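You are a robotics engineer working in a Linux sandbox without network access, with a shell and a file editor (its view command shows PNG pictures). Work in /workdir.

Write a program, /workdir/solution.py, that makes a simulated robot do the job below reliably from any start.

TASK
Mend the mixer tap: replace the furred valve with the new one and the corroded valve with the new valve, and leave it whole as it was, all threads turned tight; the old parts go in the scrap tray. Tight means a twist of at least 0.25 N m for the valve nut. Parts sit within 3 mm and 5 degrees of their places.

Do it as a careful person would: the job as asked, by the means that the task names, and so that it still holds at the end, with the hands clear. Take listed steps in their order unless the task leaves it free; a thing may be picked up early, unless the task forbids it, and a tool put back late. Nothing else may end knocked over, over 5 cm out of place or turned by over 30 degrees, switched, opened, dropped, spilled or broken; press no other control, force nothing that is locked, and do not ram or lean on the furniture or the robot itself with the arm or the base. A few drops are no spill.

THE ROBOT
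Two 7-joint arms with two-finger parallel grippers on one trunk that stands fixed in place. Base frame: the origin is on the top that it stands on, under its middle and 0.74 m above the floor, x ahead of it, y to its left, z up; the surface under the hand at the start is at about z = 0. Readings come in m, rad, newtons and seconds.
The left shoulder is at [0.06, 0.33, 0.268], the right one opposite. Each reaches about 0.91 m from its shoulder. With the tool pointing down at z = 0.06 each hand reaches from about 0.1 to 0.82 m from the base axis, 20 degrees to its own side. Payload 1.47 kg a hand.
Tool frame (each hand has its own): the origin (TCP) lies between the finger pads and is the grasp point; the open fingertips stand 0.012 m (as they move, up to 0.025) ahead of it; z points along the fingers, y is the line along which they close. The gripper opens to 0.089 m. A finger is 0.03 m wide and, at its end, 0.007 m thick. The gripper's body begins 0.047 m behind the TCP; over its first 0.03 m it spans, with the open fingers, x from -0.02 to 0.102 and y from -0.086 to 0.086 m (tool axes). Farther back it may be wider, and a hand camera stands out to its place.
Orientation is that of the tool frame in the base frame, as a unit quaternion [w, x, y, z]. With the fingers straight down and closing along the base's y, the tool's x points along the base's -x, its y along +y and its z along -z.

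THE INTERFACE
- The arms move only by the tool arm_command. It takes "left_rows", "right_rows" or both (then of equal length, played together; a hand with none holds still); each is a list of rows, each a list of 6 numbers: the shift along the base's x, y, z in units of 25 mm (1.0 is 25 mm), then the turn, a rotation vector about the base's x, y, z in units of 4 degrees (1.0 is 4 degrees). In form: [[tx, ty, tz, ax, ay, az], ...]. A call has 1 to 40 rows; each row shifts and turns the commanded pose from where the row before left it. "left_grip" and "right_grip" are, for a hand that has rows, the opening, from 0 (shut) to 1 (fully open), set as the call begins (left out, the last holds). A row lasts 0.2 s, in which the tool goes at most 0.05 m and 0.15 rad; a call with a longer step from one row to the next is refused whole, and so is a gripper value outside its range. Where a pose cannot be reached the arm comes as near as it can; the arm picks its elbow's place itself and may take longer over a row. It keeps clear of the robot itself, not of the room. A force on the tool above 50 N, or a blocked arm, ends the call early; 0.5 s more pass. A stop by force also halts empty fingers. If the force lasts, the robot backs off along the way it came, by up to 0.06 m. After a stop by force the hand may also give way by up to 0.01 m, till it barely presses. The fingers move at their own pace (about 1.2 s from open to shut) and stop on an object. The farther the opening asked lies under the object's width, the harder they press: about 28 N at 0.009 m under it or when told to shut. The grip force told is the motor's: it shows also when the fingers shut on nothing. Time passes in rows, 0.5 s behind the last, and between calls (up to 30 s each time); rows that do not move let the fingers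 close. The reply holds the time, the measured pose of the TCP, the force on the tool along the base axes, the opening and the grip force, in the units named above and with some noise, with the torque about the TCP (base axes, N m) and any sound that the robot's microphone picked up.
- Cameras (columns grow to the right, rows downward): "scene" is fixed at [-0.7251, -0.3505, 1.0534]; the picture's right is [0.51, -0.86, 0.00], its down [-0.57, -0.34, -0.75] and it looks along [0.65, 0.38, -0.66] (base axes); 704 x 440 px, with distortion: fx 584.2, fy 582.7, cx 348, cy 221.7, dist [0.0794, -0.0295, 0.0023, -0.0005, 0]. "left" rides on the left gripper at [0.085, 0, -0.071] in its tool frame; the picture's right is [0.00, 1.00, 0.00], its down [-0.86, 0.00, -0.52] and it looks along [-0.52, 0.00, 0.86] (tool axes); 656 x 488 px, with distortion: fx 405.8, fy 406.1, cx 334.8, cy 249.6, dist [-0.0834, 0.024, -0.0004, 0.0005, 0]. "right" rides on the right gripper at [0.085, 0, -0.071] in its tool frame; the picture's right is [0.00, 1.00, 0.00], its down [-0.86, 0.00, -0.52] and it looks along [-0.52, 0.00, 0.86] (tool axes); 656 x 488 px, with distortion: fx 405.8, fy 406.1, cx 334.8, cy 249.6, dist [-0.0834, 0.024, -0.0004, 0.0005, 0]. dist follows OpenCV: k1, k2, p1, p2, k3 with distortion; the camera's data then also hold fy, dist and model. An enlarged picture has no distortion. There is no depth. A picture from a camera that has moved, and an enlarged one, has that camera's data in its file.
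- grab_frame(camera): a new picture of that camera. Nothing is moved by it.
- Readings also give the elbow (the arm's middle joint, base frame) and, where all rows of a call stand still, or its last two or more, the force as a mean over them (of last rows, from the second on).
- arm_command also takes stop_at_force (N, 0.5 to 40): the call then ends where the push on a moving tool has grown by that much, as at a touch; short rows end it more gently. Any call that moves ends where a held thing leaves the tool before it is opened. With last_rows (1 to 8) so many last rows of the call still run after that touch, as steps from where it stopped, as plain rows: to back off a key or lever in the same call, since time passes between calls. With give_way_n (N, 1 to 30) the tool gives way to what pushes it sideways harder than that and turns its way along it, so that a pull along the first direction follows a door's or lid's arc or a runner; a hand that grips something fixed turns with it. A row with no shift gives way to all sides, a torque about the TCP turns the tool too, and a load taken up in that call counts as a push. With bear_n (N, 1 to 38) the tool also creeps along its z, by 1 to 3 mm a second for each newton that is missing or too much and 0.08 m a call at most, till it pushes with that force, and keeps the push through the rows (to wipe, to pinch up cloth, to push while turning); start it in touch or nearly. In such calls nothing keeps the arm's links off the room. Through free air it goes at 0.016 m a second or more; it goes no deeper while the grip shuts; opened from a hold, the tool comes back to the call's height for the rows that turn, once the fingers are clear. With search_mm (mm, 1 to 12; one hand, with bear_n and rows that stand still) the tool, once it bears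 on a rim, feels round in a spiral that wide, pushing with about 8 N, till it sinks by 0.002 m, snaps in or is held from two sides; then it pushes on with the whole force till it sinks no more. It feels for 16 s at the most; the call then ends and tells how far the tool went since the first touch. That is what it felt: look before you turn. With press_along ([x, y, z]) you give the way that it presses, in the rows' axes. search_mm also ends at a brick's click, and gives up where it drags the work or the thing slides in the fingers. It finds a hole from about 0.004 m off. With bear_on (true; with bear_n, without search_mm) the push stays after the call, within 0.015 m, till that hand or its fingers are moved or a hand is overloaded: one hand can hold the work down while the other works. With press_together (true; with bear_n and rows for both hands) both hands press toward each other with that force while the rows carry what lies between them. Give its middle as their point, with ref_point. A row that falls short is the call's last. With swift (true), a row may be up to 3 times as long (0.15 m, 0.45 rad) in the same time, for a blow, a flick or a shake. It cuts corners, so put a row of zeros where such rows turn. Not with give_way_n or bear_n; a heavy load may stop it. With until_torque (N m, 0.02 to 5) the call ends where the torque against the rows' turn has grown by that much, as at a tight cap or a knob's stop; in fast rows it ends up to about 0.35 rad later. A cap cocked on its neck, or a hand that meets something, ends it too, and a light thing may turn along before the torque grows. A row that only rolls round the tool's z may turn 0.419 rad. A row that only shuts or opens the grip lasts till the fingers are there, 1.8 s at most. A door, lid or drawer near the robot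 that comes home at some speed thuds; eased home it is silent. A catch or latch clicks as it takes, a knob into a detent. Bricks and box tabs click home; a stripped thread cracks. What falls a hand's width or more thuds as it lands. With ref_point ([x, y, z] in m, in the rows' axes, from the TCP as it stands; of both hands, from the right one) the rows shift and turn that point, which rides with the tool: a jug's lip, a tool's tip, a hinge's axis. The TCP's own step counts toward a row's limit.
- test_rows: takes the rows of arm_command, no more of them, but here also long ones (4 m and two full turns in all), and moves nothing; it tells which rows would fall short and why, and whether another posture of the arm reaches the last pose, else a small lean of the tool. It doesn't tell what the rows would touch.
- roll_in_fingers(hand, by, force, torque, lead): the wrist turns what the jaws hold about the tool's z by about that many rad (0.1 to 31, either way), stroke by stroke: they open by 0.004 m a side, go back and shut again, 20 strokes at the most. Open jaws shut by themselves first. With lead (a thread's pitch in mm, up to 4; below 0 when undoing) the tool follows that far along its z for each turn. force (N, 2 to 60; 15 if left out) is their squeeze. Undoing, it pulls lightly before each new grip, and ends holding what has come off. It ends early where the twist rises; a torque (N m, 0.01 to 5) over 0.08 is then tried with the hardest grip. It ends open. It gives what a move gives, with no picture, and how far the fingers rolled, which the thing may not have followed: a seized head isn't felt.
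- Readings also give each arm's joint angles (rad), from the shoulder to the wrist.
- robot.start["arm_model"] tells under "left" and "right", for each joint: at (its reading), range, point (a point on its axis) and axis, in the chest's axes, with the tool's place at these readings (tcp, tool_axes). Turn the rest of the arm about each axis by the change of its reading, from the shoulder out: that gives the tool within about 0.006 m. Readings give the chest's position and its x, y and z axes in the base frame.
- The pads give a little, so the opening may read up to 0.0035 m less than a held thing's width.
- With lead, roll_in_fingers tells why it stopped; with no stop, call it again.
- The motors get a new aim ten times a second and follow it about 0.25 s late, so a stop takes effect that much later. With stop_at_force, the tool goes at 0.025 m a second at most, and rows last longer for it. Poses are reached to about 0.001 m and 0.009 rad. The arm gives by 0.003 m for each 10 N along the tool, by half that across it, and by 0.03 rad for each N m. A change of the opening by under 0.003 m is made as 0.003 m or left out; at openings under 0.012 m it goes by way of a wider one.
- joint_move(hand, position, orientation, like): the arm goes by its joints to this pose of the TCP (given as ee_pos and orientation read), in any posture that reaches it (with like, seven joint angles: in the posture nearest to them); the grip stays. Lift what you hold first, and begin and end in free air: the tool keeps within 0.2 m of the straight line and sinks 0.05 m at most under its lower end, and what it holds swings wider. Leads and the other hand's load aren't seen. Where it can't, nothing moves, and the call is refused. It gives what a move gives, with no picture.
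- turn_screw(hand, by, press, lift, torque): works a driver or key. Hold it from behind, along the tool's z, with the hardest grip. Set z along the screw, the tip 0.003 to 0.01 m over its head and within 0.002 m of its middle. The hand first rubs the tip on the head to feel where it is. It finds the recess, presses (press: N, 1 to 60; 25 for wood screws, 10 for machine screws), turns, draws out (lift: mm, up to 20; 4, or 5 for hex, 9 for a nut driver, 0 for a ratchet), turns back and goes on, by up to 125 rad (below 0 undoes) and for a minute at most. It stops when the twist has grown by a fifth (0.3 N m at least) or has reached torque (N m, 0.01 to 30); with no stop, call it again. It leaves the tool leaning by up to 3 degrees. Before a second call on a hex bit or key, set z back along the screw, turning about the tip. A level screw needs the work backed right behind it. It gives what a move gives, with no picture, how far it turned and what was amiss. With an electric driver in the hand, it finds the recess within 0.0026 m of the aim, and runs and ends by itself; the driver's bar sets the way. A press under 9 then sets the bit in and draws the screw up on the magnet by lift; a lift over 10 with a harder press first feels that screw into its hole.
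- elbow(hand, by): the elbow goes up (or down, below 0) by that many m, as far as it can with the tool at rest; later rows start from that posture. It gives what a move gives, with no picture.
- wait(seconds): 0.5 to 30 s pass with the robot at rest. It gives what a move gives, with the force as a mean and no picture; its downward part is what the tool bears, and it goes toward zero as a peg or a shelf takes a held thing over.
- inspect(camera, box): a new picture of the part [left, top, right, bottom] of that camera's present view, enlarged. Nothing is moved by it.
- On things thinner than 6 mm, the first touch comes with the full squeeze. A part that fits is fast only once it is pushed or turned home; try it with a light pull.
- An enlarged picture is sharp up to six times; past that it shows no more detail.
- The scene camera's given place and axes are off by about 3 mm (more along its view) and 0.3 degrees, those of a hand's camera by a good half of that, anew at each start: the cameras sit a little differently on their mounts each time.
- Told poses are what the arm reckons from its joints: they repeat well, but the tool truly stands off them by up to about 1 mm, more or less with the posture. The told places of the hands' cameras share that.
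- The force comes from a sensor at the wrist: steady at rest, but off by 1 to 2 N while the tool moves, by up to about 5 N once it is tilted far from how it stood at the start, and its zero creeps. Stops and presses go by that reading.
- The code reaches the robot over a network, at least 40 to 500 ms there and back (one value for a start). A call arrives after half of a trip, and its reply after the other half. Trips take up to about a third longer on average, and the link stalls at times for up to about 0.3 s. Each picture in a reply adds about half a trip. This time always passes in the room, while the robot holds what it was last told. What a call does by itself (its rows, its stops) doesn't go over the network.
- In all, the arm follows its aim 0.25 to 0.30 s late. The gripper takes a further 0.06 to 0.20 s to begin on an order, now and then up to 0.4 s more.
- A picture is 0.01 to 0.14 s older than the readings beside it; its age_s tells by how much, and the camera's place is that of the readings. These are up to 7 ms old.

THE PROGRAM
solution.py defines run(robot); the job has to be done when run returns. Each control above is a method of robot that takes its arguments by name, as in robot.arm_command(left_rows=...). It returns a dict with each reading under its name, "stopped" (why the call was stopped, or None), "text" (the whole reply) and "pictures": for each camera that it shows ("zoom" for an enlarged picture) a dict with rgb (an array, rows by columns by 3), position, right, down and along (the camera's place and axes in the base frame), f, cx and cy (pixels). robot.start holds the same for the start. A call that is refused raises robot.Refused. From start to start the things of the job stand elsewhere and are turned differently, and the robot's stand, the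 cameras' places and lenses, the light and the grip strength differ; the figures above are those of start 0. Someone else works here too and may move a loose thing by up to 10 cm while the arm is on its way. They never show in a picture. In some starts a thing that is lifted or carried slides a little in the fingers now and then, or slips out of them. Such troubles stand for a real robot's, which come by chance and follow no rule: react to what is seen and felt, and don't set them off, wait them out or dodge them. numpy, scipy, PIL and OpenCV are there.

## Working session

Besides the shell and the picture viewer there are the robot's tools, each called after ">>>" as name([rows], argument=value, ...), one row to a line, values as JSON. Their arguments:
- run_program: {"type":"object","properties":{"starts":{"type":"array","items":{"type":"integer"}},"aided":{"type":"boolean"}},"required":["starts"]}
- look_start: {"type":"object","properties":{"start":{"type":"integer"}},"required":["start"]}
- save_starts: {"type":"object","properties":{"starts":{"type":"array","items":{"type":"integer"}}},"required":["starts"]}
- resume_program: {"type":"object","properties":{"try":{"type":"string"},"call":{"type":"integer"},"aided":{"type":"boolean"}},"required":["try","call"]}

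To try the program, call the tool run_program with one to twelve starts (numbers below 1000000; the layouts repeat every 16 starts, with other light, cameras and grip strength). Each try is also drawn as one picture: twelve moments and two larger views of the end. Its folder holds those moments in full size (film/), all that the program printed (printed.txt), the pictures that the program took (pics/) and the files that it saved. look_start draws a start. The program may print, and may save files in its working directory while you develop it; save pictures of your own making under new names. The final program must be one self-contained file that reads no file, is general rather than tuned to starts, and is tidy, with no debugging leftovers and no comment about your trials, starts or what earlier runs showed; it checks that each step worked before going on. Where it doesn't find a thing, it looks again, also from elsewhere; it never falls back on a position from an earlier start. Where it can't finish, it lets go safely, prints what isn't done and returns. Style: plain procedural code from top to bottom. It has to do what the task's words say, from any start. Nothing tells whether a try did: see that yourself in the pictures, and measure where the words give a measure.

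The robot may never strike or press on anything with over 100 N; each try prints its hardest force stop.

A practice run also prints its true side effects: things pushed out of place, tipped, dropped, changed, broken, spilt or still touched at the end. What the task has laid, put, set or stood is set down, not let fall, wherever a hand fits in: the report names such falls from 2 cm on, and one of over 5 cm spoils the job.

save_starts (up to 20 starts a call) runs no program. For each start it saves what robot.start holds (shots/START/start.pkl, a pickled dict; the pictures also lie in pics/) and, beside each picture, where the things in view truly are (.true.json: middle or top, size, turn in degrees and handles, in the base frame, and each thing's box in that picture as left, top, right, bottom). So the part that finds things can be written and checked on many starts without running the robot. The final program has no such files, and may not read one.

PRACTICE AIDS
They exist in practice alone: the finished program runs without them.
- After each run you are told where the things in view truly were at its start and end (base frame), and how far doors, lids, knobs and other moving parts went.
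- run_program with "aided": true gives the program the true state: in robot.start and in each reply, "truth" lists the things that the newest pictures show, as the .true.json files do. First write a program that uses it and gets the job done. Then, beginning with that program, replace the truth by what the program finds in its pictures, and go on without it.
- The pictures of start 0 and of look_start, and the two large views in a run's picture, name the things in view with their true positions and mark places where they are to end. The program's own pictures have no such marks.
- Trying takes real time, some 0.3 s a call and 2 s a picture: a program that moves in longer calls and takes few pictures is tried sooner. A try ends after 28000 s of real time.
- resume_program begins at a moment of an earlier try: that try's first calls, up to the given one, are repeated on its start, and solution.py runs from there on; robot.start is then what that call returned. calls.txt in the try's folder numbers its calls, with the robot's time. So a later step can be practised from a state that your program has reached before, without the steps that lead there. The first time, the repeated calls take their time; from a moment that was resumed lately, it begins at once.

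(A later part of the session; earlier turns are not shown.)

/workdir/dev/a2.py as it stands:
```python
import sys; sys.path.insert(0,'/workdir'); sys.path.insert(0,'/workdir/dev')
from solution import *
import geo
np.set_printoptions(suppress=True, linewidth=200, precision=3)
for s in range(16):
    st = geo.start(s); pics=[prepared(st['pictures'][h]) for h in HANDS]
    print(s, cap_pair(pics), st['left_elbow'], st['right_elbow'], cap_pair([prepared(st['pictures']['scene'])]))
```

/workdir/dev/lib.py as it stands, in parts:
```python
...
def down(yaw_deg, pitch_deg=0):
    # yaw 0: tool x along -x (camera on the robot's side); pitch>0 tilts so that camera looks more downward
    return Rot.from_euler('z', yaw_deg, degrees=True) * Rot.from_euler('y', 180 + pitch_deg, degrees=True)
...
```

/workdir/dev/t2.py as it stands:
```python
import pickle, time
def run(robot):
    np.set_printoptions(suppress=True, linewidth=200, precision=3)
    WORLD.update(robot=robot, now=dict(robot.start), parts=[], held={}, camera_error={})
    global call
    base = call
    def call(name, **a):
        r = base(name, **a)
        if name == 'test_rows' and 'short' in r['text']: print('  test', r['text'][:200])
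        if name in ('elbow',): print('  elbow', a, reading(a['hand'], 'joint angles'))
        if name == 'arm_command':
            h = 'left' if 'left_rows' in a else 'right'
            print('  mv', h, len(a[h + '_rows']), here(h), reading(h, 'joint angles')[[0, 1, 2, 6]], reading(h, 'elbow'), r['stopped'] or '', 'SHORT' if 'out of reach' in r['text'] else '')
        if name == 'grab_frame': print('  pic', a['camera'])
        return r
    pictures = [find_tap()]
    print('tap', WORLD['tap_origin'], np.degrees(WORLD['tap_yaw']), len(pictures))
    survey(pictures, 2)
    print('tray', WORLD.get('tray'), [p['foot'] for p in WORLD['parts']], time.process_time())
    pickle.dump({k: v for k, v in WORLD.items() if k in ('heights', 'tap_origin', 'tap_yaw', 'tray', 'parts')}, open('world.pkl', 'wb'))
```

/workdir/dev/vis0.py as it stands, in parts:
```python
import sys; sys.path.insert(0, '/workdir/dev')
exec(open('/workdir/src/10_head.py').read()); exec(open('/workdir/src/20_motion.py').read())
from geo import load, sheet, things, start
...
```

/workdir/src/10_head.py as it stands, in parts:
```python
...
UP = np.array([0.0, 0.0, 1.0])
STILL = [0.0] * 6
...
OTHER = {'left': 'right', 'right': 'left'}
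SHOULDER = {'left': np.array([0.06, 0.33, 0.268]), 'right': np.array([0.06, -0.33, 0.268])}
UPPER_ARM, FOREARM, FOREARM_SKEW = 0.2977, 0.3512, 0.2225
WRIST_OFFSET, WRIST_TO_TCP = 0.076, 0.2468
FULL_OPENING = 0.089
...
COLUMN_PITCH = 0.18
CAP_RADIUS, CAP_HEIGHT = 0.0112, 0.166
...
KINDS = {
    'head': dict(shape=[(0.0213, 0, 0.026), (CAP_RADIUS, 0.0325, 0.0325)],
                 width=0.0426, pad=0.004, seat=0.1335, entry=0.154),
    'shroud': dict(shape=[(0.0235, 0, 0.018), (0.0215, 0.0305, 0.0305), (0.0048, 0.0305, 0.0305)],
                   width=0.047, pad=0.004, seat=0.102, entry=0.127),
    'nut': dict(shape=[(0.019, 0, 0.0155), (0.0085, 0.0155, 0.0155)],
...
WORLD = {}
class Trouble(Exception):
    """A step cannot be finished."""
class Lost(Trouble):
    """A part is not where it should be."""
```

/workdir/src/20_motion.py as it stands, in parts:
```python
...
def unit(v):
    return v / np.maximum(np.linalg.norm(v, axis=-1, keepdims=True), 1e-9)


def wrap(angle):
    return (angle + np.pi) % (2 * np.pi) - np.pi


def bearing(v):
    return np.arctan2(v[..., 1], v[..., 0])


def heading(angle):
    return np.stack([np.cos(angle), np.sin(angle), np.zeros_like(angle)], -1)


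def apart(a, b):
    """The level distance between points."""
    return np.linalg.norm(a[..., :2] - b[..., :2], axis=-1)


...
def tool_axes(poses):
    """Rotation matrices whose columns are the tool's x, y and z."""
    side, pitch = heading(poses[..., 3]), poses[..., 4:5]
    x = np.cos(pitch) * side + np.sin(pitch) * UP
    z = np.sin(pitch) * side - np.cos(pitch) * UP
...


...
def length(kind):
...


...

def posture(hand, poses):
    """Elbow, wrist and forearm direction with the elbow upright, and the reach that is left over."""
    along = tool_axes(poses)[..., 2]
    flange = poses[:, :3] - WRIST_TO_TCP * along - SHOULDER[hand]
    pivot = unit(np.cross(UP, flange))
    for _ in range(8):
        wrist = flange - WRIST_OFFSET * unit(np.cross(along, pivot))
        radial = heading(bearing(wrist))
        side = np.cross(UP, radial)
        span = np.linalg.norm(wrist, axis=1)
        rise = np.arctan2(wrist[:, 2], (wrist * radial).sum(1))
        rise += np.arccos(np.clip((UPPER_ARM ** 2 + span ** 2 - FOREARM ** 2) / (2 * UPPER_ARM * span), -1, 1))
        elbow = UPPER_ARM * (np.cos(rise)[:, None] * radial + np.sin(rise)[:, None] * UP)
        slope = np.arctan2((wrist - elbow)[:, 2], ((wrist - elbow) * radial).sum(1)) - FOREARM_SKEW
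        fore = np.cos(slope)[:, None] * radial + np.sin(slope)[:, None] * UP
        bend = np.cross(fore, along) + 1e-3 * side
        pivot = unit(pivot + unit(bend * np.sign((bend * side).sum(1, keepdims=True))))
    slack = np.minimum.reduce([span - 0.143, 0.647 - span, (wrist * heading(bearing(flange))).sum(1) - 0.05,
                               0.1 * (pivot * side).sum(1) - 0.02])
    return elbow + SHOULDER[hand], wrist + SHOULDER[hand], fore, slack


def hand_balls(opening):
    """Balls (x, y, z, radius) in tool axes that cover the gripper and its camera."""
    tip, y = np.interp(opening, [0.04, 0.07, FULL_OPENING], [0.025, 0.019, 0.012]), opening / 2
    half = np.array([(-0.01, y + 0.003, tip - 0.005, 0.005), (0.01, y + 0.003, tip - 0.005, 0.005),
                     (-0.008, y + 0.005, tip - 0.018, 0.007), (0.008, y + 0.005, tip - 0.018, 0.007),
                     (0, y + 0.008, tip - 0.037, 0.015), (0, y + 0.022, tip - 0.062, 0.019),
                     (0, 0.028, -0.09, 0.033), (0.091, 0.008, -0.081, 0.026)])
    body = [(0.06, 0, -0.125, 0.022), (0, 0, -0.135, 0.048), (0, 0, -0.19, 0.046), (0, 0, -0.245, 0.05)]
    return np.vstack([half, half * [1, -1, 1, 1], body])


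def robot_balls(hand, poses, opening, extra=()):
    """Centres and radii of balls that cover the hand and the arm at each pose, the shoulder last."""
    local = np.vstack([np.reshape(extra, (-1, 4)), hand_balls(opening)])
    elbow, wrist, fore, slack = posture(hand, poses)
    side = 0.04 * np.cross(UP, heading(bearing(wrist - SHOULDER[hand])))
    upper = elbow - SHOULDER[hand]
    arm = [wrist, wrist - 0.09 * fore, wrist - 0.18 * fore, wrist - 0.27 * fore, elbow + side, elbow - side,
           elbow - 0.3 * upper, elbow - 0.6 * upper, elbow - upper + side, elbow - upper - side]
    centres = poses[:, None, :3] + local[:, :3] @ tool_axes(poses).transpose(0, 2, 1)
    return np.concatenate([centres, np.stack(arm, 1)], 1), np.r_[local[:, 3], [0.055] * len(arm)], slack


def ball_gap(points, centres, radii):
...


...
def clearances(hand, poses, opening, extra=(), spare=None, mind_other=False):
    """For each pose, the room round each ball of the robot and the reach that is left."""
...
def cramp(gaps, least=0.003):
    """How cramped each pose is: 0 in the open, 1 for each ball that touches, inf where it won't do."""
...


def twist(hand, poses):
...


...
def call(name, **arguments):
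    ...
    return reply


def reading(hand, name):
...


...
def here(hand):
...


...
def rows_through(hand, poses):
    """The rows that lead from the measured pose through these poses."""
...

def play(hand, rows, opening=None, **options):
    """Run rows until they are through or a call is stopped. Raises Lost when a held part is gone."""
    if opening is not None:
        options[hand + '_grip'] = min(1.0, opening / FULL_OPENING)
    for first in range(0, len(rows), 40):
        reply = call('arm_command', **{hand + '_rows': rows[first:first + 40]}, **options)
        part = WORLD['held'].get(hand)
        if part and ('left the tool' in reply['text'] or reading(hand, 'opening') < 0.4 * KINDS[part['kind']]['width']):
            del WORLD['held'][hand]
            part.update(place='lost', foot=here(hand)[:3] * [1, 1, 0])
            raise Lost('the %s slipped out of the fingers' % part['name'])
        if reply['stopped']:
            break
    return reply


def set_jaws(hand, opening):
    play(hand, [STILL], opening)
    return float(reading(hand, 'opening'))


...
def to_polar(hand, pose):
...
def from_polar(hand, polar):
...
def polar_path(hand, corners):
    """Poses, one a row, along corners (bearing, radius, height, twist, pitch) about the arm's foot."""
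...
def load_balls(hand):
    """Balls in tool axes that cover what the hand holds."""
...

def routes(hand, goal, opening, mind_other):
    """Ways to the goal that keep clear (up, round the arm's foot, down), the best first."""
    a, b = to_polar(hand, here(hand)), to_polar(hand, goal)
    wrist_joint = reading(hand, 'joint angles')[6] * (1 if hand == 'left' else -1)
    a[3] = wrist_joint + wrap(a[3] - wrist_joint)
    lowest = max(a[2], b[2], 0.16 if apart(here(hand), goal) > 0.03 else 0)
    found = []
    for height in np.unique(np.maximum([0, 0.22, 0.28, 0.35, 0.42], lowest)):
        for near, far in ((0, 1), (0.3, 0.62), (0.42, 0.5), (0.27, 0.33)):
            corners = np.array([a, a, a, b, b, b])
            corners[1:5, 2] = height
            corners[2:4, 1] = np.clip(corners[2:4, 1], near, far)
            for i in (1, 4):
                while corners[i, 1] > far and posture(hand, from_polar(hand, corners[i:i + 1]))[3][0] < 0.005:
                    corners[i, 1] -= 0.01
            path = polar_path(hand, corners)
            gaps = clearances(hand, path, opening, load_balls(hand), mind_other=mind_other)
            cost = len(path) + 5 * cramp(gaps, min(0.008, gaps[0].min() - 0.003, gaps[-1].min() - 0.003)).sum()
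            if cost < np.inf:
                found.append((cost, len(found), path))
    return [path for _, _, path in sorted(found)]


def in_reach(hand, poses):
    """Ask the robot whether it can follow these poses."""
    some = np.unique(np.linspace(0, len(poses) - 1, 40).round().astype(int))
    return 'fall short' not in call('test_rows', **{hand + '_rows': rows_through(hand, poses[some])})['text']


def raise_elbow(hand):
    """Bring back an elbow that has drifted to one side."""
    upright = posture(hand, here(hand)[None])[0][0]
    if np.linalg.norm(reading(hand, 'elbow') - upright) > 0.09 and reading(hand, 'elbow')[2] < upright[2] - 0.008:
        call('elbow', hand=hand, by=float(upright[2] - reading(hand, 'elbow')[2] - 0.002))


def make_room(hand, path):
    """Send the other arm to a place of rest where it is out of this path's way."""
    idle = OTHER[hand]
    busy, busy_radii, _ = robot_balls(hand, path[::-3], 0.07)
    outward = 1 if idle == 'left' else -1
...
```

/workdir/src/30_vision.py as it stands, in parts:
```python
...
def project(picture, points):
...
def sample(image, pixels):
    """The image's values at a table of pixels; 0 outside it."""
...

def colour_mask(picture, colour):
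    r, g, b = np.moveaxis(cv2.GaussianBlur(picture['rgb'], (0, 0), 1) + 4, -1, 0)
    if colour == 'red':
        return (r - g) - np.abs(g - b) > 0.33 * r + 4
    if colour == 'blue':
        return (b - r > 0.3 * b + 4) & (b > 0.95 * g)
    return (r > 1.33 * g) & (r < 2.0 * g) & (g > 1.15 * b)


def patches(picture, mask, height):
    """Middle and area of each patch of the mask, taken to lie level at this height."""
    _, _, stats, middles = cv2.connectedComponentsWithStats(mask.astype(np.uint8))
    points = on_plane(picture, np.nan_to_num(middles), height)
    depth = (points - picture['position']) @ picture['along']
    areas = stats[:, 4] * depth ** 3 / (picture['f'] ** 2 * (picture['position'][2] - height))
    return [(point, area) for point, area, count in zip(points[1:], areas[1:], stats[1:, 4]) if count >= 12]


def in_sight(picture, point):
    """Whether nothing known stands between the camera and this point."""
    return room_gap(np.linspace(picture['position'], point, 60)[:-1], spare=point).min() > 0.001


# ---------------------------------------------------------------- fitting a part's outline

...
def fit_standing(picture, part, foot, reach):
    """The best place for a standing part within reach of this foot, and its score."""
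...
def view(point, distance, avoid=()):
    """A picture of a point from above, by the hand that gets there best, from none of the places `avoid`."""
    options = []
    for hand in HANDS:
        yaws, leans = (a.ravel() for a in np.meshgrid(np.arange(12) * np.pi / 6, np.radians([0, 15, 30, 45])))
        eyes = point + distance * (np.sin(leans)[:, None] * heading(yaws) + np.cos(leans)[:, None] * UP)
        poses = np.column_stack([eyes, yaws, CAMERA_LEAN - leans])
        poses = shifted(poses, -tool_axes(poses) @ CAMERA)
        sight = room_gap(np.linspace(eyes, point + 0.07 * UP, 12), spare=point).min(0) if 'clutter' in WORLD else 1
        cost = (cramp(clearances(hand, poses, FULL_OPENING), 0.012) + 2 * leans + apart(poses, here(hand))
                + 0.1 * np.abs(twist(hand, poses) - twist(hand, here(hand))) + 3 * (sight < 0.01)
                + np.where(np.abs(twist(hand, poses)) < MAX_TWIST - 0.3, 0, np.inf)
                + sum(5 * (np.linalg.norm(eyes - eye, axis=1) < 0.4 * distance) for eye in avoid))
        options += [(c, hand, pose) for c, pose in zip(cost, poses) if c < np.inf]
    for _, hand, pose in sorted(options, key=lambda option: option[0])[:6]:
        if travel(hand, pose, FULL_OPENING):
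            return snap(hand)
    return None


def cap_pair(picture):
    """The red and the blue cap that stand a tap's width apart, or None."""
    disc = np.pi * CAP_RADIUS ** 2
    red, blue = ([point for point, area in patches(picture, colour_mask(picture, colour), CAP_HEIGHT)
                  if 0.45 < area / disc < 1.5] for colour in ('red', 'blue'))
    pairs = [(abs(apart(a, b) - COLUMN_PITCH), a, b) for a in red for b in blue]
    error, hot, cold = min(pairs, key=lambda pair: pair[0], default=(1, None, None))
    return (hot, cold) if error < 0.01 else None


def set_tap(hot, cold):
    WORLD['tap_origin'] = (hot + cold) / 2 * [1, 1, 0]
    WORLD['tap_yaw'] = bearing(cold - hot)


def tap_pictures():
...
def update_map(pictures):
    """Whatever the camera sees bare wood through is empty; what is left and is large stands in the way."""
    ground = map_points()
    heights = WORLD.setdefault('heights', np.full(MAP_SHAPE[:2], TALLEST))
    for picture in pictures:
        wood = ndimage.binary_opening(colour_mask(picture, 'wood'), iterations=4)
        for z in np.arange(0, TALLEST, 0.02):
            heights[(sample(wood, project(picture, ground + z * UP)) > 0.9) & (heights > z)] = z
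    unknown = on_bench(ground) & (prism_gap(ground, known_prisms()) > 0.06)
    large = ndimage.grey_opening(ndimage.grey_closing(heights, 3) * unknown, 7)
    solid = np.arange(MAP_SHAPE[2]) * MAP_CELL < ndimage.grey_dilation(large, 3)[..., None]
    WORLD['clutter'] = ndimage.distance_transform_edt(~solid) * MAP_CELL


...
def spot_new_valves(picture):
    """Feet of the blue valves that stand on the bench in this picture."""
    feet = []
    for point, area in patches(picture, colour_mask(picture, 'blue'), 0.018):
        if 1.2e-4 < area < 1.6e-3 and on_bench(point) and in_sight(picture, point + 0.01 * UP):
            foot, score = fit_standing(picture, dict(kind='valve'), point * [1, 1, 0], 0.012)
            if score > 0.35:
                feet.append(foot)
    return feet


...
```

View /workdir/dev/m.png

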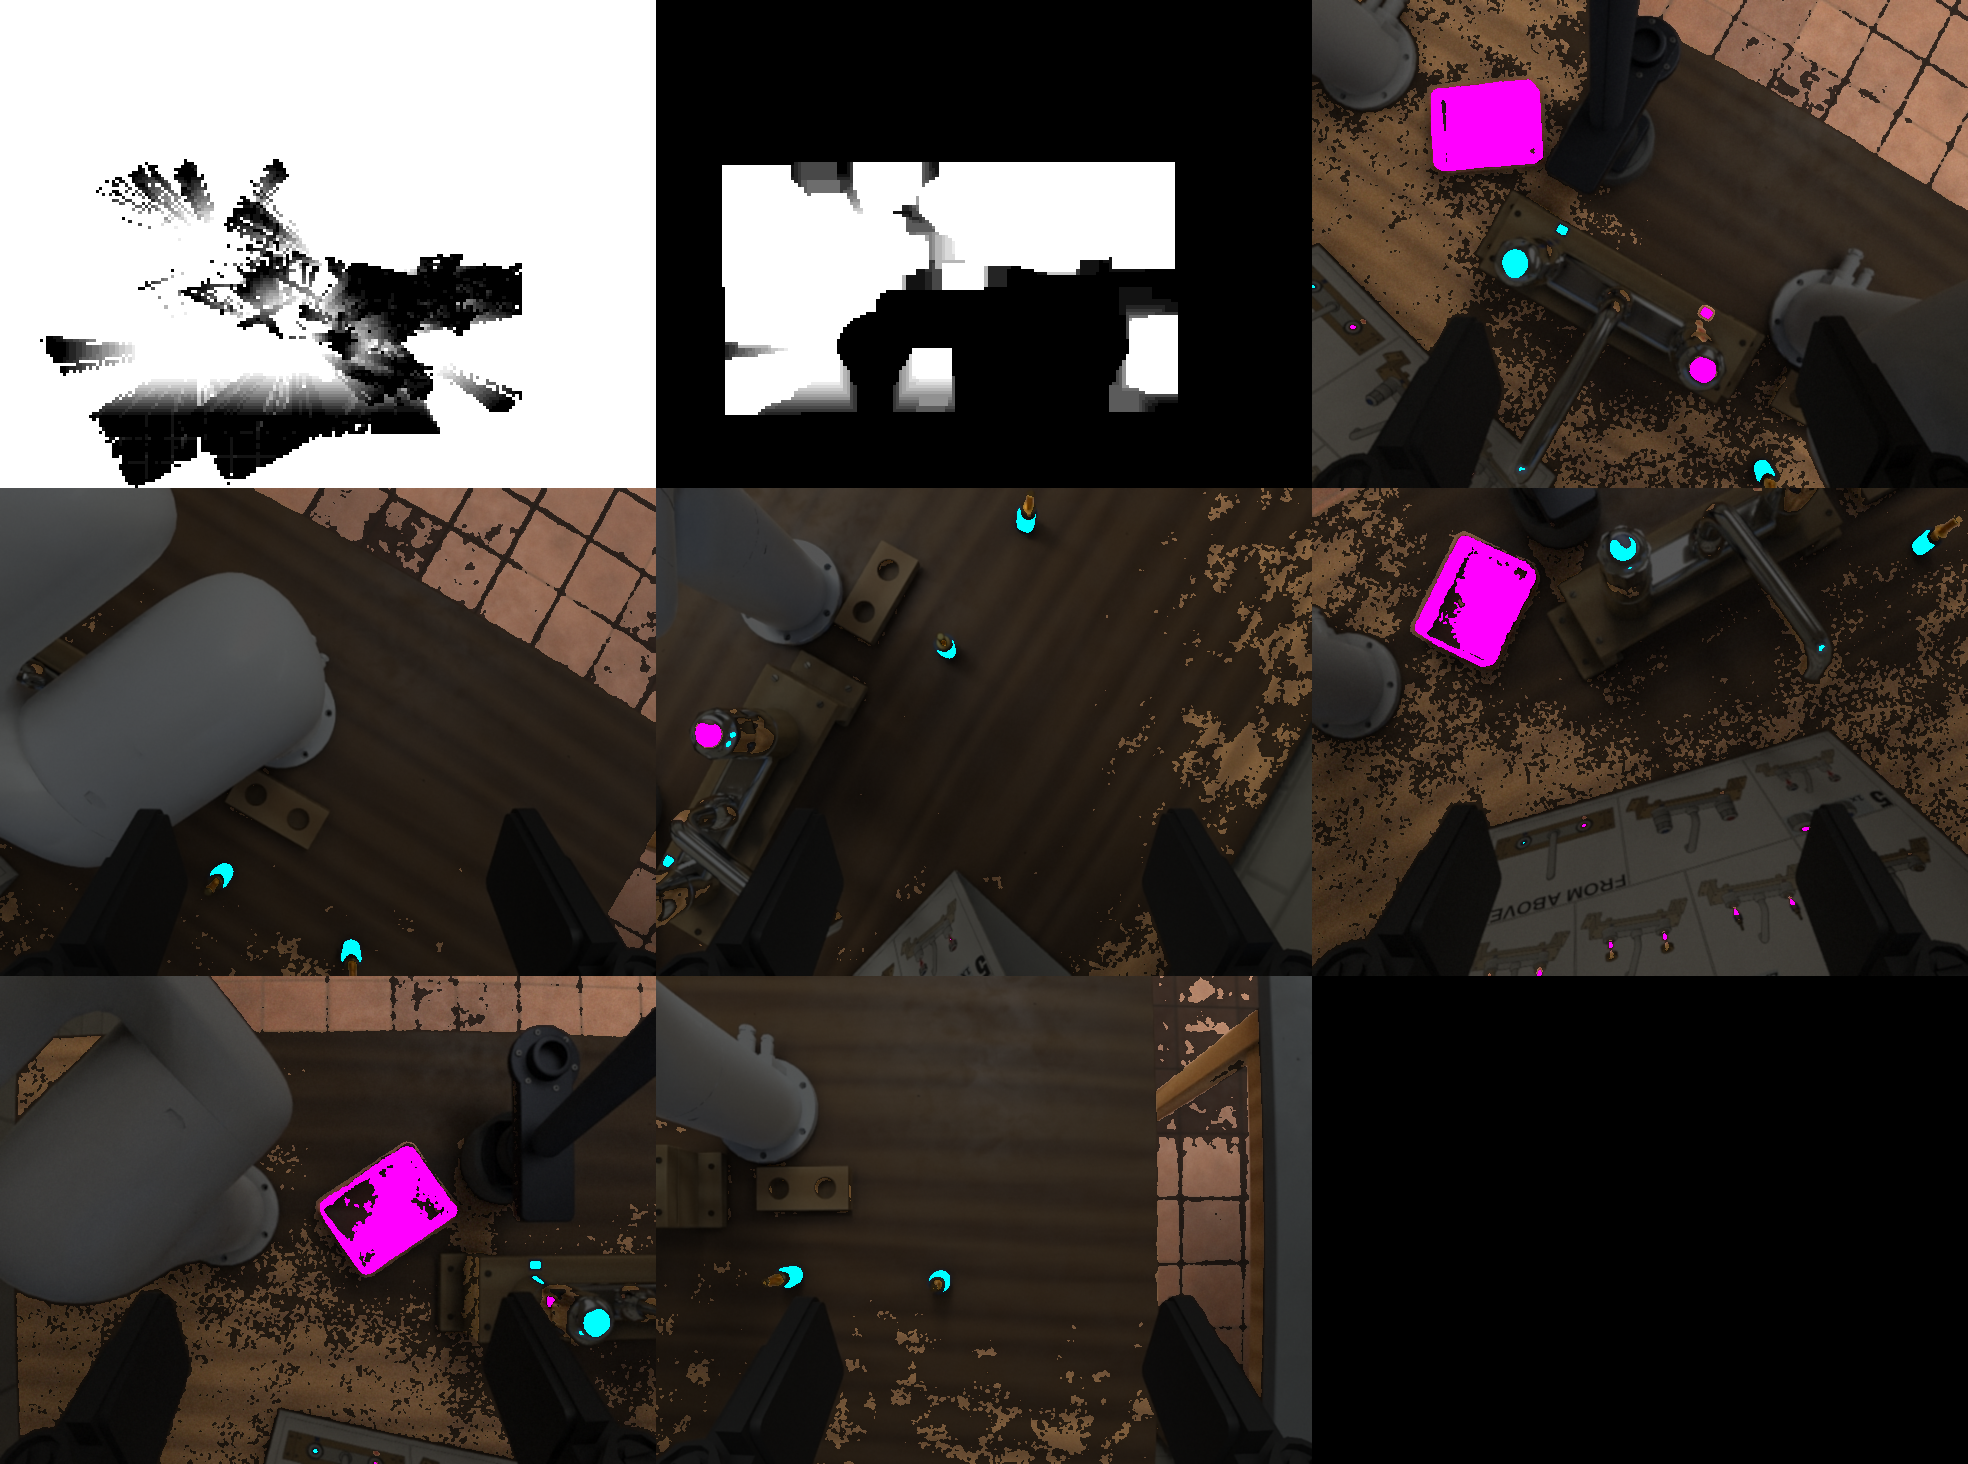

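```bash
cd /workdir; python3 - <<'E'
s=open('/workdir/src/20_motion.py').read()
a=s.index('def posture(hand, poses):'); b=s.index('def hand_balls(opening):')
s=s[:a]+'''def angle_about(axis, a, b):
    return np.arctan2((np.cross(a, b) * axis).sum(-1), (a * b).sum(-1))


def posture(hand, poses):
    """The arm with its elbow upright: joint angles, elbow, wrist, forearm direction and the reach left over."""
    axes = tool_axes(poses)
    along = axes[..., 2]
    flange = poses[:, :3] - WRIST_TO_TCP * along - SHOULDER[hand]
    pivot = unit(np.cross(UP, flange))
    for _ in range(8):
        out = unit(np.cross(along, pivot))
        wrist = flange - WRIST_OFFSET * out
        radial = heading(bearing(wrist))
        side = np.cross(UP, radial)
        span = np.linalg.norm(wrist, axis=1)
        rise = np.arctan2(wrist[:, 2], (wrist * radial).sum(1))
        rise += np.arccos(np.clip((UPPER_ARM ** 2 + span ** 2 - FOREARM ** 2) / (2 * UPPER_ARM * span), -1, 1))
        elbow = UPPER_ARM * (np.cos(rise)[:, None] * radial + np.sin(rise)[:, None] * UP)
        slope = np.arctan2((wrist - elbow)[:, 2], ((wrist - elbow) * radial).sum(1)) - FOREARM_SKEW
        fore = np.cos(slope)[:, None] * radial + np.sin(slope)[:, None] * UP
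        bend = np.cross(fore, along) + 1e-3 * side
        pivot = unit(pivot + unit(bend * np.sign((bend * side).sum(1, keepdims=True))))
    joints = np.column_stack([bearing(wrist), np.pi / 2 - UPPER_ARM_SKEW - rise, 0 * rise,
                              (rise + UPPER_ARM_SKEW - slope) % (2 * np.pi), angle_about(fore, side, pivot),
                              angle_about(pivot, fore, along), angle_about(along, out, axes[..., 0])])
    joints[:, ::2] *= 1 if hand == 'right' else -1
    slack = np.minimum.reduce([span - 0.143, 0.647 - span, (wrist * heading(bearing(flange))).sum(1) - 0.05,
                               0.1 * (1.4 - np.abs(joints[:, 4])), 0.1 * (2.3 - np.abs(joints[:, 0]))])
    return joints, elbow + SHOULDER[hand], wrist + SHOULDER[hand], fore, slack


'''+s[b:]
s=s.replace("    elbow, wrist, fore, slack = posture(hand, poses)","    _, elbow, wrist, fore, slack = posture(hand, poses)")
a=s.index('def play(hand'); b=s.index('def set_jaws')
s=s[:a]+'''def check_hold(hand, reply):
    """Raise Lost when what the hand held is gone."""
    part = WORLD['held'].get(hand)
    if part and ('left the tool' in reply['text'] or reading(hand, 'opening') < 0.4 * KINDS[part['kind']]['width']):
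        del WORLD['held'][hand]
        part.update(place='lost', foot=here(hand)[:3] * [1, 1, 0])
        raise Lost('the %s slipped out of the fingers' % part['name'])


def play(hand, rows, opening=None, **options):
    """Run rows until they are through or a call is stopped."""
    if opening is not None:
        options[hand + '_grip'] = min(1.0, opening / FULL_OPENING)
    for first in range(0, len(rows), 40):
        reply = call('arm_command', **{hand + '_rows': rows[first:first + 40]}, **options)
        check_hold(hand, reply)
        if reply['stopped']:
            break
    return reply


'''+s[b:]
a=s.index('def routes(hand')
s=s[:a]+'''def routes(hand, goal, opening, mind_other):
    """Clear ways to the goal, the best first. Each is three legs: up, round the arm's foot, and down."""
    a, b = to_polar(hand, here(hand)), to_polar(hand, goal)
    wrist_joint = reading(hand, 'joint angles')[6] * (1 if hand == 'left' else -1)
    a[3] = wrist_joint + wrap(a[3] - wrist_joint)
    hop = abs(a[0] - b[0]) < 0.2 and abs(reading(hand, 'joint angles')[2]) < 0.5
    lowest = max(a[2], b[2], 0.16 if apart(here(hand), goal) > 0.03 else 0)
    found = []
    for height in np.unique(np.maximum([0, 0.22, 0.28, 0.35, 0.42], lowest)):
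        for radius in (a[1], b[1], 0.3, 0.45, 0.6):
            corners = np.array([a, a, a, b, b, b])
            corners[1:5, 2] = height
            corners[2:4, 1] = radius
            corners[2:4, 4] *= hop
            for i in (1, 4):
                while corners[i, 1] > radius and posture(hand, from_polar(hand, corners[i:i + 1]))[4][0] < 0.005:
                    corners[i, 1] -= 0.01
            legs = [polar_path(hand, corners[some]) for some in (slice(0, 3), slice(2, 4), slice(3, 6))]
            gaps = clearances(hand, np.vstack(legs), opening, load_balls(hand), mind_other=mind_other)
            least = np.full(len(gaps), min(0.008, gaps[0].min() - 0.003, gaps[-1].min() - 0.003))
            least[len(legs[0]) - 1:len(gaps) - len(legs[2]) + 1] = least[0] if hop else 0.015
            cost = len(gaps) + 5 * cramp(gaps, least).sum()
            if cost < np.inf:
                found.append((cost, len(found), [np.vstack(legs)] if hop else legs))
    return [legs for _, _, legs in sorted(found)]


def in_reach(hand, poses):
    """Ask the robot whether it can follow these poses."""
    some = np.unique(np.linspace(0, len(poses) - 1, 40).round().astype(int))
    return 'fall short' not in call('test_rows', **{hand + '_rows': rows_through(hand, poses[some])})['text']


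def swing(hand, goal):
    """Go by the joints, which also sets the elbow upright again."""
    quaternion = np.roll(Rotation.from_matrix(tool_axes(goal)).as_quat(), 1)
    reply = call('joint_move', hand=hand, position=goal[:3].tolist(), orientation=quaternion.tolist(),
                 like=np.clip(posture(hand, goal[None])[0][0], -3.04, 3.04).tolist())
    check_hold(hand, reply)
    return reply


def follow(hand, legs, opening=None, then=()):
    """Take a route. False, with the hand in free air, where it or the poses `then` prove out of reach."""
    for index, leg in enumerate(legs):
        last = index == len(legs) - 1
        if index == 1:
            steps = int(abs(np.unwrap(bearing(leg[:, :3] - SHOULDER[hand]))[[0, -1]] @ [1, -1]) / 1.0) + 1
            try:
                replies = [swing(hand, leg[(len(leg) - 1) * (step + 1) // steps]) for step in range(steps)]
            except WORLD['robot'].Refused:
                return False
        elif len(leg) > 1 or last:
            if not in_reach(hand, np.vstack([leg, np.reshape(then if last else (), (-1, 5))])):
                return False
            moves = np.r_[True, np.abs(np.diff(leg, axis=0)).max(1) > 1e-6]
            replies = [play(hand, rows_through(hand, leg[moves]) + [STILL] * last, opening)]
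        else:
            continue
        if any(reply['stopped'] for reply in replies):
            raise Trouble('the %s arm was stopped on its way' % hand)
    return np.linalg.norm(here(hand)[:3] - legs[-1][-1, :3]) < 0.01


def make_room(hand, path):
    """Send the other arm to a place of rest where it is out of this path's way."""
    idle = OTHER[hand]
    busy, busy_radii, _ = robot_balls(hand, path[::-3], 0.07)
    outward = 1 if idle == 'left' else -1
    rests = from_polar(idle, np.array([(outward * angle, radius, 0.38, 0, 0) for radius in (0.34, 0.47, 0.58)
                                       for angle in np.radians(np.arange(-45, 121, 15))]))
    rests[:, 3] += np.clip(twist(idle, here(idle)), -2, 2)
    rests = np.vstack([here(idle), rests])
    centres, radii, _ = robot_balls(idle, rests, 0.07)
    gaps = ball_gap(centres, busy.reshape(-1, 3), np.tile(busy_radii, len(busy))) - radii
    cost = (np.maximum(1 - gaps / 0.12, 0) ** 2).sum(1)
    cost[1:] += 0.15 + 0.1 * apart(rests[1:], rests[0]) + cramp(clearances(idle, rests[1:], 0.07) / 2, 0.01)
    for index in np.argsort(cost)[:6]:
        if index == 0:
            return
        for legs in routes(idle, rests[index], float(reading(idle, 'opening')), True)[:1]:
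            if follow(idle, legs):
                return


def travel(hand, goal, opening=None, then=()):
    """Go to a pose by a clear way. False where it, or the poses to be gone through next, cannot be reached."""
    for attempt in range(3):
        ways = routes(hand, goal, max(opening or 0, float(reading(hand, 'opening'))), False)
        if len(ways) <= attempt:
            break
        make_room(hand, np.vstack([*ways[attempt], np.reshape(then, (-1, 5))]))
        if follow(hand, ways[attempt], opening, then):
            return True
    return False
'''
open('/workdir/src/20_motion.py','w').write(s)
s=open('/workdir/src/10_head.py').read()
s=s.replace("UPPER_ARM, FOREARM, FOREARM_SKEW = 0.2977, 0.3512, 0.2225","UPPER_ARM, UPPER_ARM_SKEW = 0.2977, 0.1773\nFOREARM, FOREARM_SKEW = 0.3512, 0.2225")
open('/workdir/src/10_head.py','w').write(s)

s=open('/workdir/src/30_vision.py').read()
a=s.index('def colour_mask('); b=s.index('def patches(')
s=s[:a]+'''def colour_mask(picture, colour):
    r, g, b = np.moveaxis(cv2.GaussianBlur(picture['rgb'], (0, 0), 1) + 4, -1, 0)
    if colour == 'red':
        return (r - g) - np.abs(g - b) > 0.28 * r + 4
    return (b - r > 0.3 * b + 4) & (b > 0.95 * g)


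def wood_mask(picture):
    """The wide stretches of the picture that are as warm in colour as the bench."""
    r, _, b = np.moveaxis(cv2.GaussianBlur(picture['rgb'], (0, 0), 2) + 4, -1, 0)
    warmth = np.log(r / b)
    labels, _ = ndimage.label(ndimage.binary_opening(warmth > max(0.3, 0.58 * np.percentile(warmth, 80)), iterations=3))
    return (np.bincount(labels.ravel())[labels] > 6000) & (labels > 0)


def bare_reach(picture, points):
    """How far round each point of a table of points the picture shows plain wood."""
    light = np.log(cv2.GaussianBlur(picture['rgb'].mean(2), (0, 0), 1.5) + 15)
    plain = wood_mask(picture) & (np.hypot(*np.gradient(light)) < 0.035) & ~colour_mask(picture, 'red')
    pixels = ndimage.distance_transform_edt(np.pad(plain[1:-1, 1:-1], 1))
    return sample(pixels, project(picture, points)) * ((points - picture['position']) @ picture['along']) / picture['f']


'''+s[b:]
a=s.index('def cap_pair('); b=s.index('def set_tap(')
s=s[:a]+'''def cap_pair(picture):
    """The roundest red and blue caps that stand a tap's width apart, or None."""
    caps = {'red': [], 'blue': []}
    for colour, found in caps.items():
        for point, area in patches(picture, colour_mask(picture, colour), CAP_HEIGHT):
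            if 0.35 < area / (np.pi * CAP_RADIUS ** 2) < 1.7:
                foot = point - length('head') * UP
                found.append(fit_standing(picture, dict(kind='head', colour=colour), foot, 0.005))
    pairs = [(min(a, b), hot, cold) for hot, a in caps['red'] for cold, b in caps['blue']
             if abs(apart(hot, cold) - COLUMN_PITCH) < 0.01]
    score, hot, cold = max(pairs, key=lambda pair: pair[0], default=(0, None, None))
    return (hot, cold) if score > 0.8 else None


'''+s[b:]
s=s.replace('''        wood = ndimage.binary_opening(colour_mask(picture, 'wood'), iterations=4)
''','''        WORLD['bare'] = np.maximum(WORLD.get('bare', 0), bare_reach(picture, ground))
        wood = wood_mask(picture)
''')
s=s.replace("+ sum(5 * (np.linalg.norm(eyes - eye, axis=1) < 0.4 * distance) for eye in avoid))","+ sum(2 * (apart(eyes, shoulder) < 0.2) for shoulder in SHOULDER.values())\n                + sum(5 * (np.linalg.norm(eyes - eye, axis=1) < 0.4 * distance) for eye in avoid))")
s=s.replace("if score > 0.35:","if score > 0.45:")
open('/workdir/src/30_vision.py','w').write(s)
s=open('/workdir/dev/t2.py').read()
s=s.replace("if name in ('elbow',): print('  elbow', a, reading(a['hand'], 'joint angles'))","if name == 'joint_move': h = a['hand']; print('  jm', h, r['t'], here(h), reading(h, 'joint angles'), np.array(a['like']), [l for l in r['text'].split('\\n') if not l.startswith(('left', 'right', 'chest', 't:'))])")
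s=s.replace("print('  mv', h, len(a[h + '_rows'])","print('  mv', h, r['t'], len(a[h + '_rows'])").replace("('heights', ","('heights', 'bare', ")
open('/workdir/dev/t2.py','w').write(s)
E
cat src/[123]*.py dev/t2.py > solution.py; sed -i 's/cap_pair(pics)/[cap_pair(p) is not None for p in pics]/' dev/a2.py; python3 dev/a2.py | cut -c1-200
```

```text
Traceback (most recent call last):
  File "/workdir/dev/a2.py", line 7, in <module>
    print(s, [cap_pair(p) is not None for p in pics], st['left_elbow'], st['right_elbow'], cap_pair([prepared(st['pictures']['scene'])]))
                                                                                           ~~~~~~~~^^^^^^^^^^^^^^^^^^^^^^^^^^^^^^^^^^^^^
  File "/workdir/solution.py", line 651, in cap_pair
    for point, area in patches(picture, colour_mask(picture, colour), CAP_HEIGHT):
                                        ~~~~~~~~~~~^^^^^^^^^^^^^^^^^
  File "/workdir/solution.py", line 515, in colour_mask
    r, g, b = np.moveaxis(cv2.GaussianBlur(picture['rgb'], (0, 0), 1) + 4, -1, 0)
                                           ~~~~~~~^^^^^^^
TypeError: list indices must be integers or slices, not str
```

>>> run_program(starts=[16,21], aided=true)

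```text
start 16: the program ran to its end; ended at 50 s after 41 calls; force stops 0; side effects: none; picture: runs/020_start16/film.png
truly, at the start (base frame, m): new valve middle [0.258, 0.363, 0.033], turned -178.0 degrees; tap shroud middle [0.155, 0.19, 0.117], turned -90.0 degrees; new valve middle [0.263, 0.54, 0.033], turned 106.0 degrees; tap shroud middle [0.155, 0.01, 0.117], turned -90.0 degrees; hot tap head middle [0.155, 0.19, 0.15], turned -90.0 degrees; cold tap head middle [0.155, 0.01, 0.15], turned -90.0 degrees; tap scrap top [0.058, -0.142, 0.004], turned -56.0 degrees; mixer tap leaflet middle [0.439, -0.085, 0.133], turned -104.0 degrees
truly, at the end (base frame, m): new valve middle [0.258, 0.363, 0.033], turned -178.0 degrees; new valve middle [0.263, 0.54, 0.033], turned 106.0 degrees; tap shroud middle [0.155, 0.01, 0.117], turned -90.0 degrees; cold tap head middle [0.155, 0.01, 0.15], turned -90.0 degrees; tap scrap top [0.058, -0.142, 0.004], turned -56.0 degrees; scrap tray middle [0.058, -0.142, 0.014], turned -56.0 degrees
  0.117  0.395 -2.619  0.547] [ 1.185  0.283  0.037 -2.342] [ 0.108 -0.207  0.535]  
  pic right
tap [0.157 0.101 0.   ] -90.15383108189343 1
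  mv right 14.3 6 [ 0.108  0.007  0.395 -2.624 -0.004] [ 1.292 -0.442  0.101 -2.276] [ 0.033 -0.404  0.555]  
  jm right 16.4 [ 0.299 -0.089  0.395  2.786 -0.002] [ 0.78  -0.44   0.005  1.984  0.002  1.593 -2.   ] [ 0.785 -0.437  0.     1.982  0.     1.597 -2.   ] []
  mv right 18.5 3 [ 0.302 -0.09   0.38   2.786  0.   ] [ 0.778 -0.447  0.002 -2.005] [ 0.003 -0.386  0.555]  
  mv left 24.6 27 [0.058 0.557 0.343 1.568 0.017] [-1.545 -0.876 -0.017  0.012] [0.054 0.138 0.496]  
  pic left
  mv left 26.2 3 [0.058 0.558 0.376 1.569 0.006] [-1.536 -0.829 -0.023  0.016] [0.053 0.15  0.505]  
  jm left 27.8 [0.216 0.495 0.376 0.584 0.002] [-0.848 -0.827  0.017  2.281  0.012  1.688 -0.251] [-0.817 -0.826 -0.     2.28  -0.     1.688 -0.233] []
  jm left 29.6 [ 0.287  0.32   0.375 -0.526 -0.004] [ 0.051 -0.824 -0.003  2.278 -0.002  1.691 -0.48 ] [ 0.042 -0.826 -0.     2.28  -0.     1.688 -0.482] []
  mv left 31.7 7 [ 0.326  0.32   0.376 -0.523  0.543] [ 0.068 -1.14  -0.169 -0.579] [-0.183  0.356  0.437]  
  pic left
  mv right 34.4 9 [ 0.328 -0.068  0.376  2.622  0.544] [ 0.737 -0.161 -0.239 -2.098] [ 0.071 -0.337  0.565]  
  pic right
  mv right 36.8 7 [ 0.327 -0.067  0.38   2.62  -0.003] [ 0.78  -0.337 -0.002 -1.843] [ 0.026 -0.363  0.562]  
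  jm right 38.5 [ 0.432 -0.284  0.38   1.969  0.001] [ 0.141 -0.33  -0.012  1.937 -0.005  1.536 -1.841] [ 0.126 -0.334  0.     1.941  0.     1.534 -1.847] []
  jm right 40.8 [ 0.385 -0.517  0.379  1.323  0.   ] [-0.489 -0.333 -0.026  1.943 -0.009  1.534 -1.836] [-0.524 -0.334  0.     1.941  0.     1.534 -1.847] []
  mv right 42.5 5 [ 0.467 -0.565  0.38   1.324 -0.   ] [-0.48  -0.01  -0.044 -1.847] [ 0.103 -0.355  0.562]  
  mv left 44.6 7 [ 0.51   0.313  0.376 -0.524  0.006] [ 0.117 -0.087 -0.075 -0.482] [0.087 0.331 0.564]  
  jm left 46.3 [ 0.359 -0.007  0.375 -2.097  0.001] [ 0.771 -0.084  0.07   1.712  0.007  1.515 -1.257] [ 0.842 -0.085 -0.     1.713 -0.     1.514 -1.251] []
  jm left 48.1 [ 0.025 -0.119  0.375  2.618  0.001] [ 1.567 -0.082  0.077  1.709  0.003  1.517 -2.021] [ 1.647 -0.085 -0.     1.713 -0.     1.514 -2.018] []
  mv left 50.0 6 [ 0.023 -0.167  0.372  2.621  0.277] [ 1.494  0.209  0.037 -2.115] [0.067 0.218 0.544]  
  pic left
tray (array([ 0.06 , -0.142,  0.   ]), np.float64(2.16840161934638)) [array([0.261, 0.365, 0.   ]), array([0.262, 0.541, 0.   ])] 2.026429971

start 21: the program ran to its end; ended at 49 s after 33 calls; force stops 0; side effects: none; picture: runs/020_start21/film.png
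truly, at the start (base frame, m): tap shroud middle [0.41, -0.095, 0.117], turned 0.0 degrees; new valve middle [0.492, -0.224, 0.033], turned 19.0 degrees; tap shroud middle [0.59, -0.095, 0.117], turned 0.0 degrees; hot tap head middle [0.41, -0.095, 0.15], turned 0.0 degrees; cold tap head middle [0.59, -0.095, 0.15], turned 0.0 degrees; tap scrap top [0.843, -0.049, 0.004], turned -12.0 degrees
truly, at the end (base frame, m): tap shroud middle [0.41, -0.095, 0.117], turned 0.0 degrees; new valve middle [0.492, -0.224, 0.033], turned 19.0 degrees; tap shroud middle [0.59, -0.095, 0.117], turned 0.0 degrees; hot tap head middle [0.41, -0.095, 0.15], turned 0.0 degrees; cold tap head middle [0.59, -0.095, 0.15], turned 0.0 degrees; tap scrap top [0.843, -0.049, 0.004], turned -12.0 degrees; mixer tap leaflet middle [0.733, 0.217, 0.133], turned 17.0 degrees; scrap tray middle [0.843, -0.049, 0.014], turned -12.0 degrees
-1.789] [ 0.303 -0.591  0.     2.08   0.     1.652 -1.791] []
  mv right 5.0 9 [ 0.519 -0.187  0.395  2.092  0.535] [ 0.255  0.19  -0.243 -2.016] [ 0.165 -0.316  0.546]  
  pic right
tap [ 0.497 -0.094  0.   ] -0.07893166190571134 1
  mv right 8.1 7 [ 0.346 -0.241  0.395  2.093  0.006] [ 0.335 -0.567 -0.024 -1.778] [-0.046 -0.369  0.543]  
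  jm right 10.1 [ 0.311 -0.494  0.395  1.208  0.001] [-0.574 -0.567 -0.005  2.077 -0.002  1.634 -1.785] [-0.579 -0.567  0.     2.078 -0.     1.631 -1.79 ] []
  jm right 12.2 [ 0.06  -0.63   0.394  0.214  0.   ] [-1.494 -0.571 -0.051  2.08  -0.028  1.632 -1.754] [-1.571 -0.567  0.     2.078  0.     1.631 -1.79 ] []
  mv right 14.9 8 [ 0.06  -0.8    0.38   0.226 -0.002] [-1.436 -0.01  -0.133 -1.794] [ 0.06  -0.379  0.562]  
  jm left 17.4 [ 0.127 -0.064  0.442  2.616  0.004] [ 1.367 -0.19   0.03   1.625  0.007  1.71  -2.271] [ 1.405 -0.195 -0.     1.632 -0.     1.704 -2.261] []
  mv left 20.7 7 [ 0.142 -0.163  0.372  2.625  0.275] [ 1.288  0.272  0.021 -2.327] [0.095 0.205 0.536]  
  pic left
  mv left 23.3 5 [ 0.134 -0.114  0.375  2.62  -0.003] [ 1.342 -0.082  0.063 -2.258] [0.063 0.302 0.564]  
  jm left 25.9 [ 0.407  0.043  0.376  3.138 -0.002] [ 0.702 -0.084 -0.01   1.712 -0.003  1.513 -2.454] [ 0.686 -0.085 -0.     1.713 -0.     1.513 -2.455] []
  mv left 29.1 7 [ 0.334  0.107  0.376 -3.135  0.547] [ 0.606 -0.024 -0.119 -2.597] [0.1   0.309 0.562]  
  pic left
  mv left 31.8 6 [ 0.409  0.046  0.375 -3.136 -0.002] [ 0.682 -0.086  0.002 -2.452] [0.081 0.313 0.564]  
  jm left 34.3 [ 0.475  0.156  0.375 -1.568  0.001] [ 0.483 -0.087 -0.08   1.716 -0.005  1.51  -1.164] [ 0.4   -0.084 -0.     1.712 -0.     1.514 -1.171] []
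  mv left 37.1 9 [ 0.647  0.081  0.375 -1.576  0.538] [ 0.22   0.48  -0.012 -1.395] [0.238 0.291 0.504]  
  pic left
  mv right 39.0 2 [ 0.061 -0.78   0.38   0.224 -0.002] [-1.428 -0.086 -0.133 -1.785] [ 0.057 -0.358  0.564]  
  jm right 41.7 [ 0.395 -0.629  0.38   0.368  0.002] [-0.764 -0.084  0.033  1.7    0.005  1.525 -1.1  ] [-0.727 -0.082  0.     1.697 -0.     1.527 -1.096] []
  jm right 44.5 [ 0.502 -0.245  0.38   0.526  0.004] [ 0.147 -0.084  0.04   1.698  0.003  1.524 -0.337] [ 0.193 -0.082  0.     1.697  0.     1.527 -0.331] []
  mv right 48.5 11 [ 0.765 -0.192  0.375  0.525  0.539] [ 0.101  0.496  0.059 -0.443] [ 0.244 -0.308  0.501]  
  pic right
tray (array([ 0.843, -0.044,  0.   ]), np.float64(2.927512185676847)) [array([ 0.14 , -0.198,  0.   ]), array([ 0.493, -0.225,  0.   ])] 2.173674169
```

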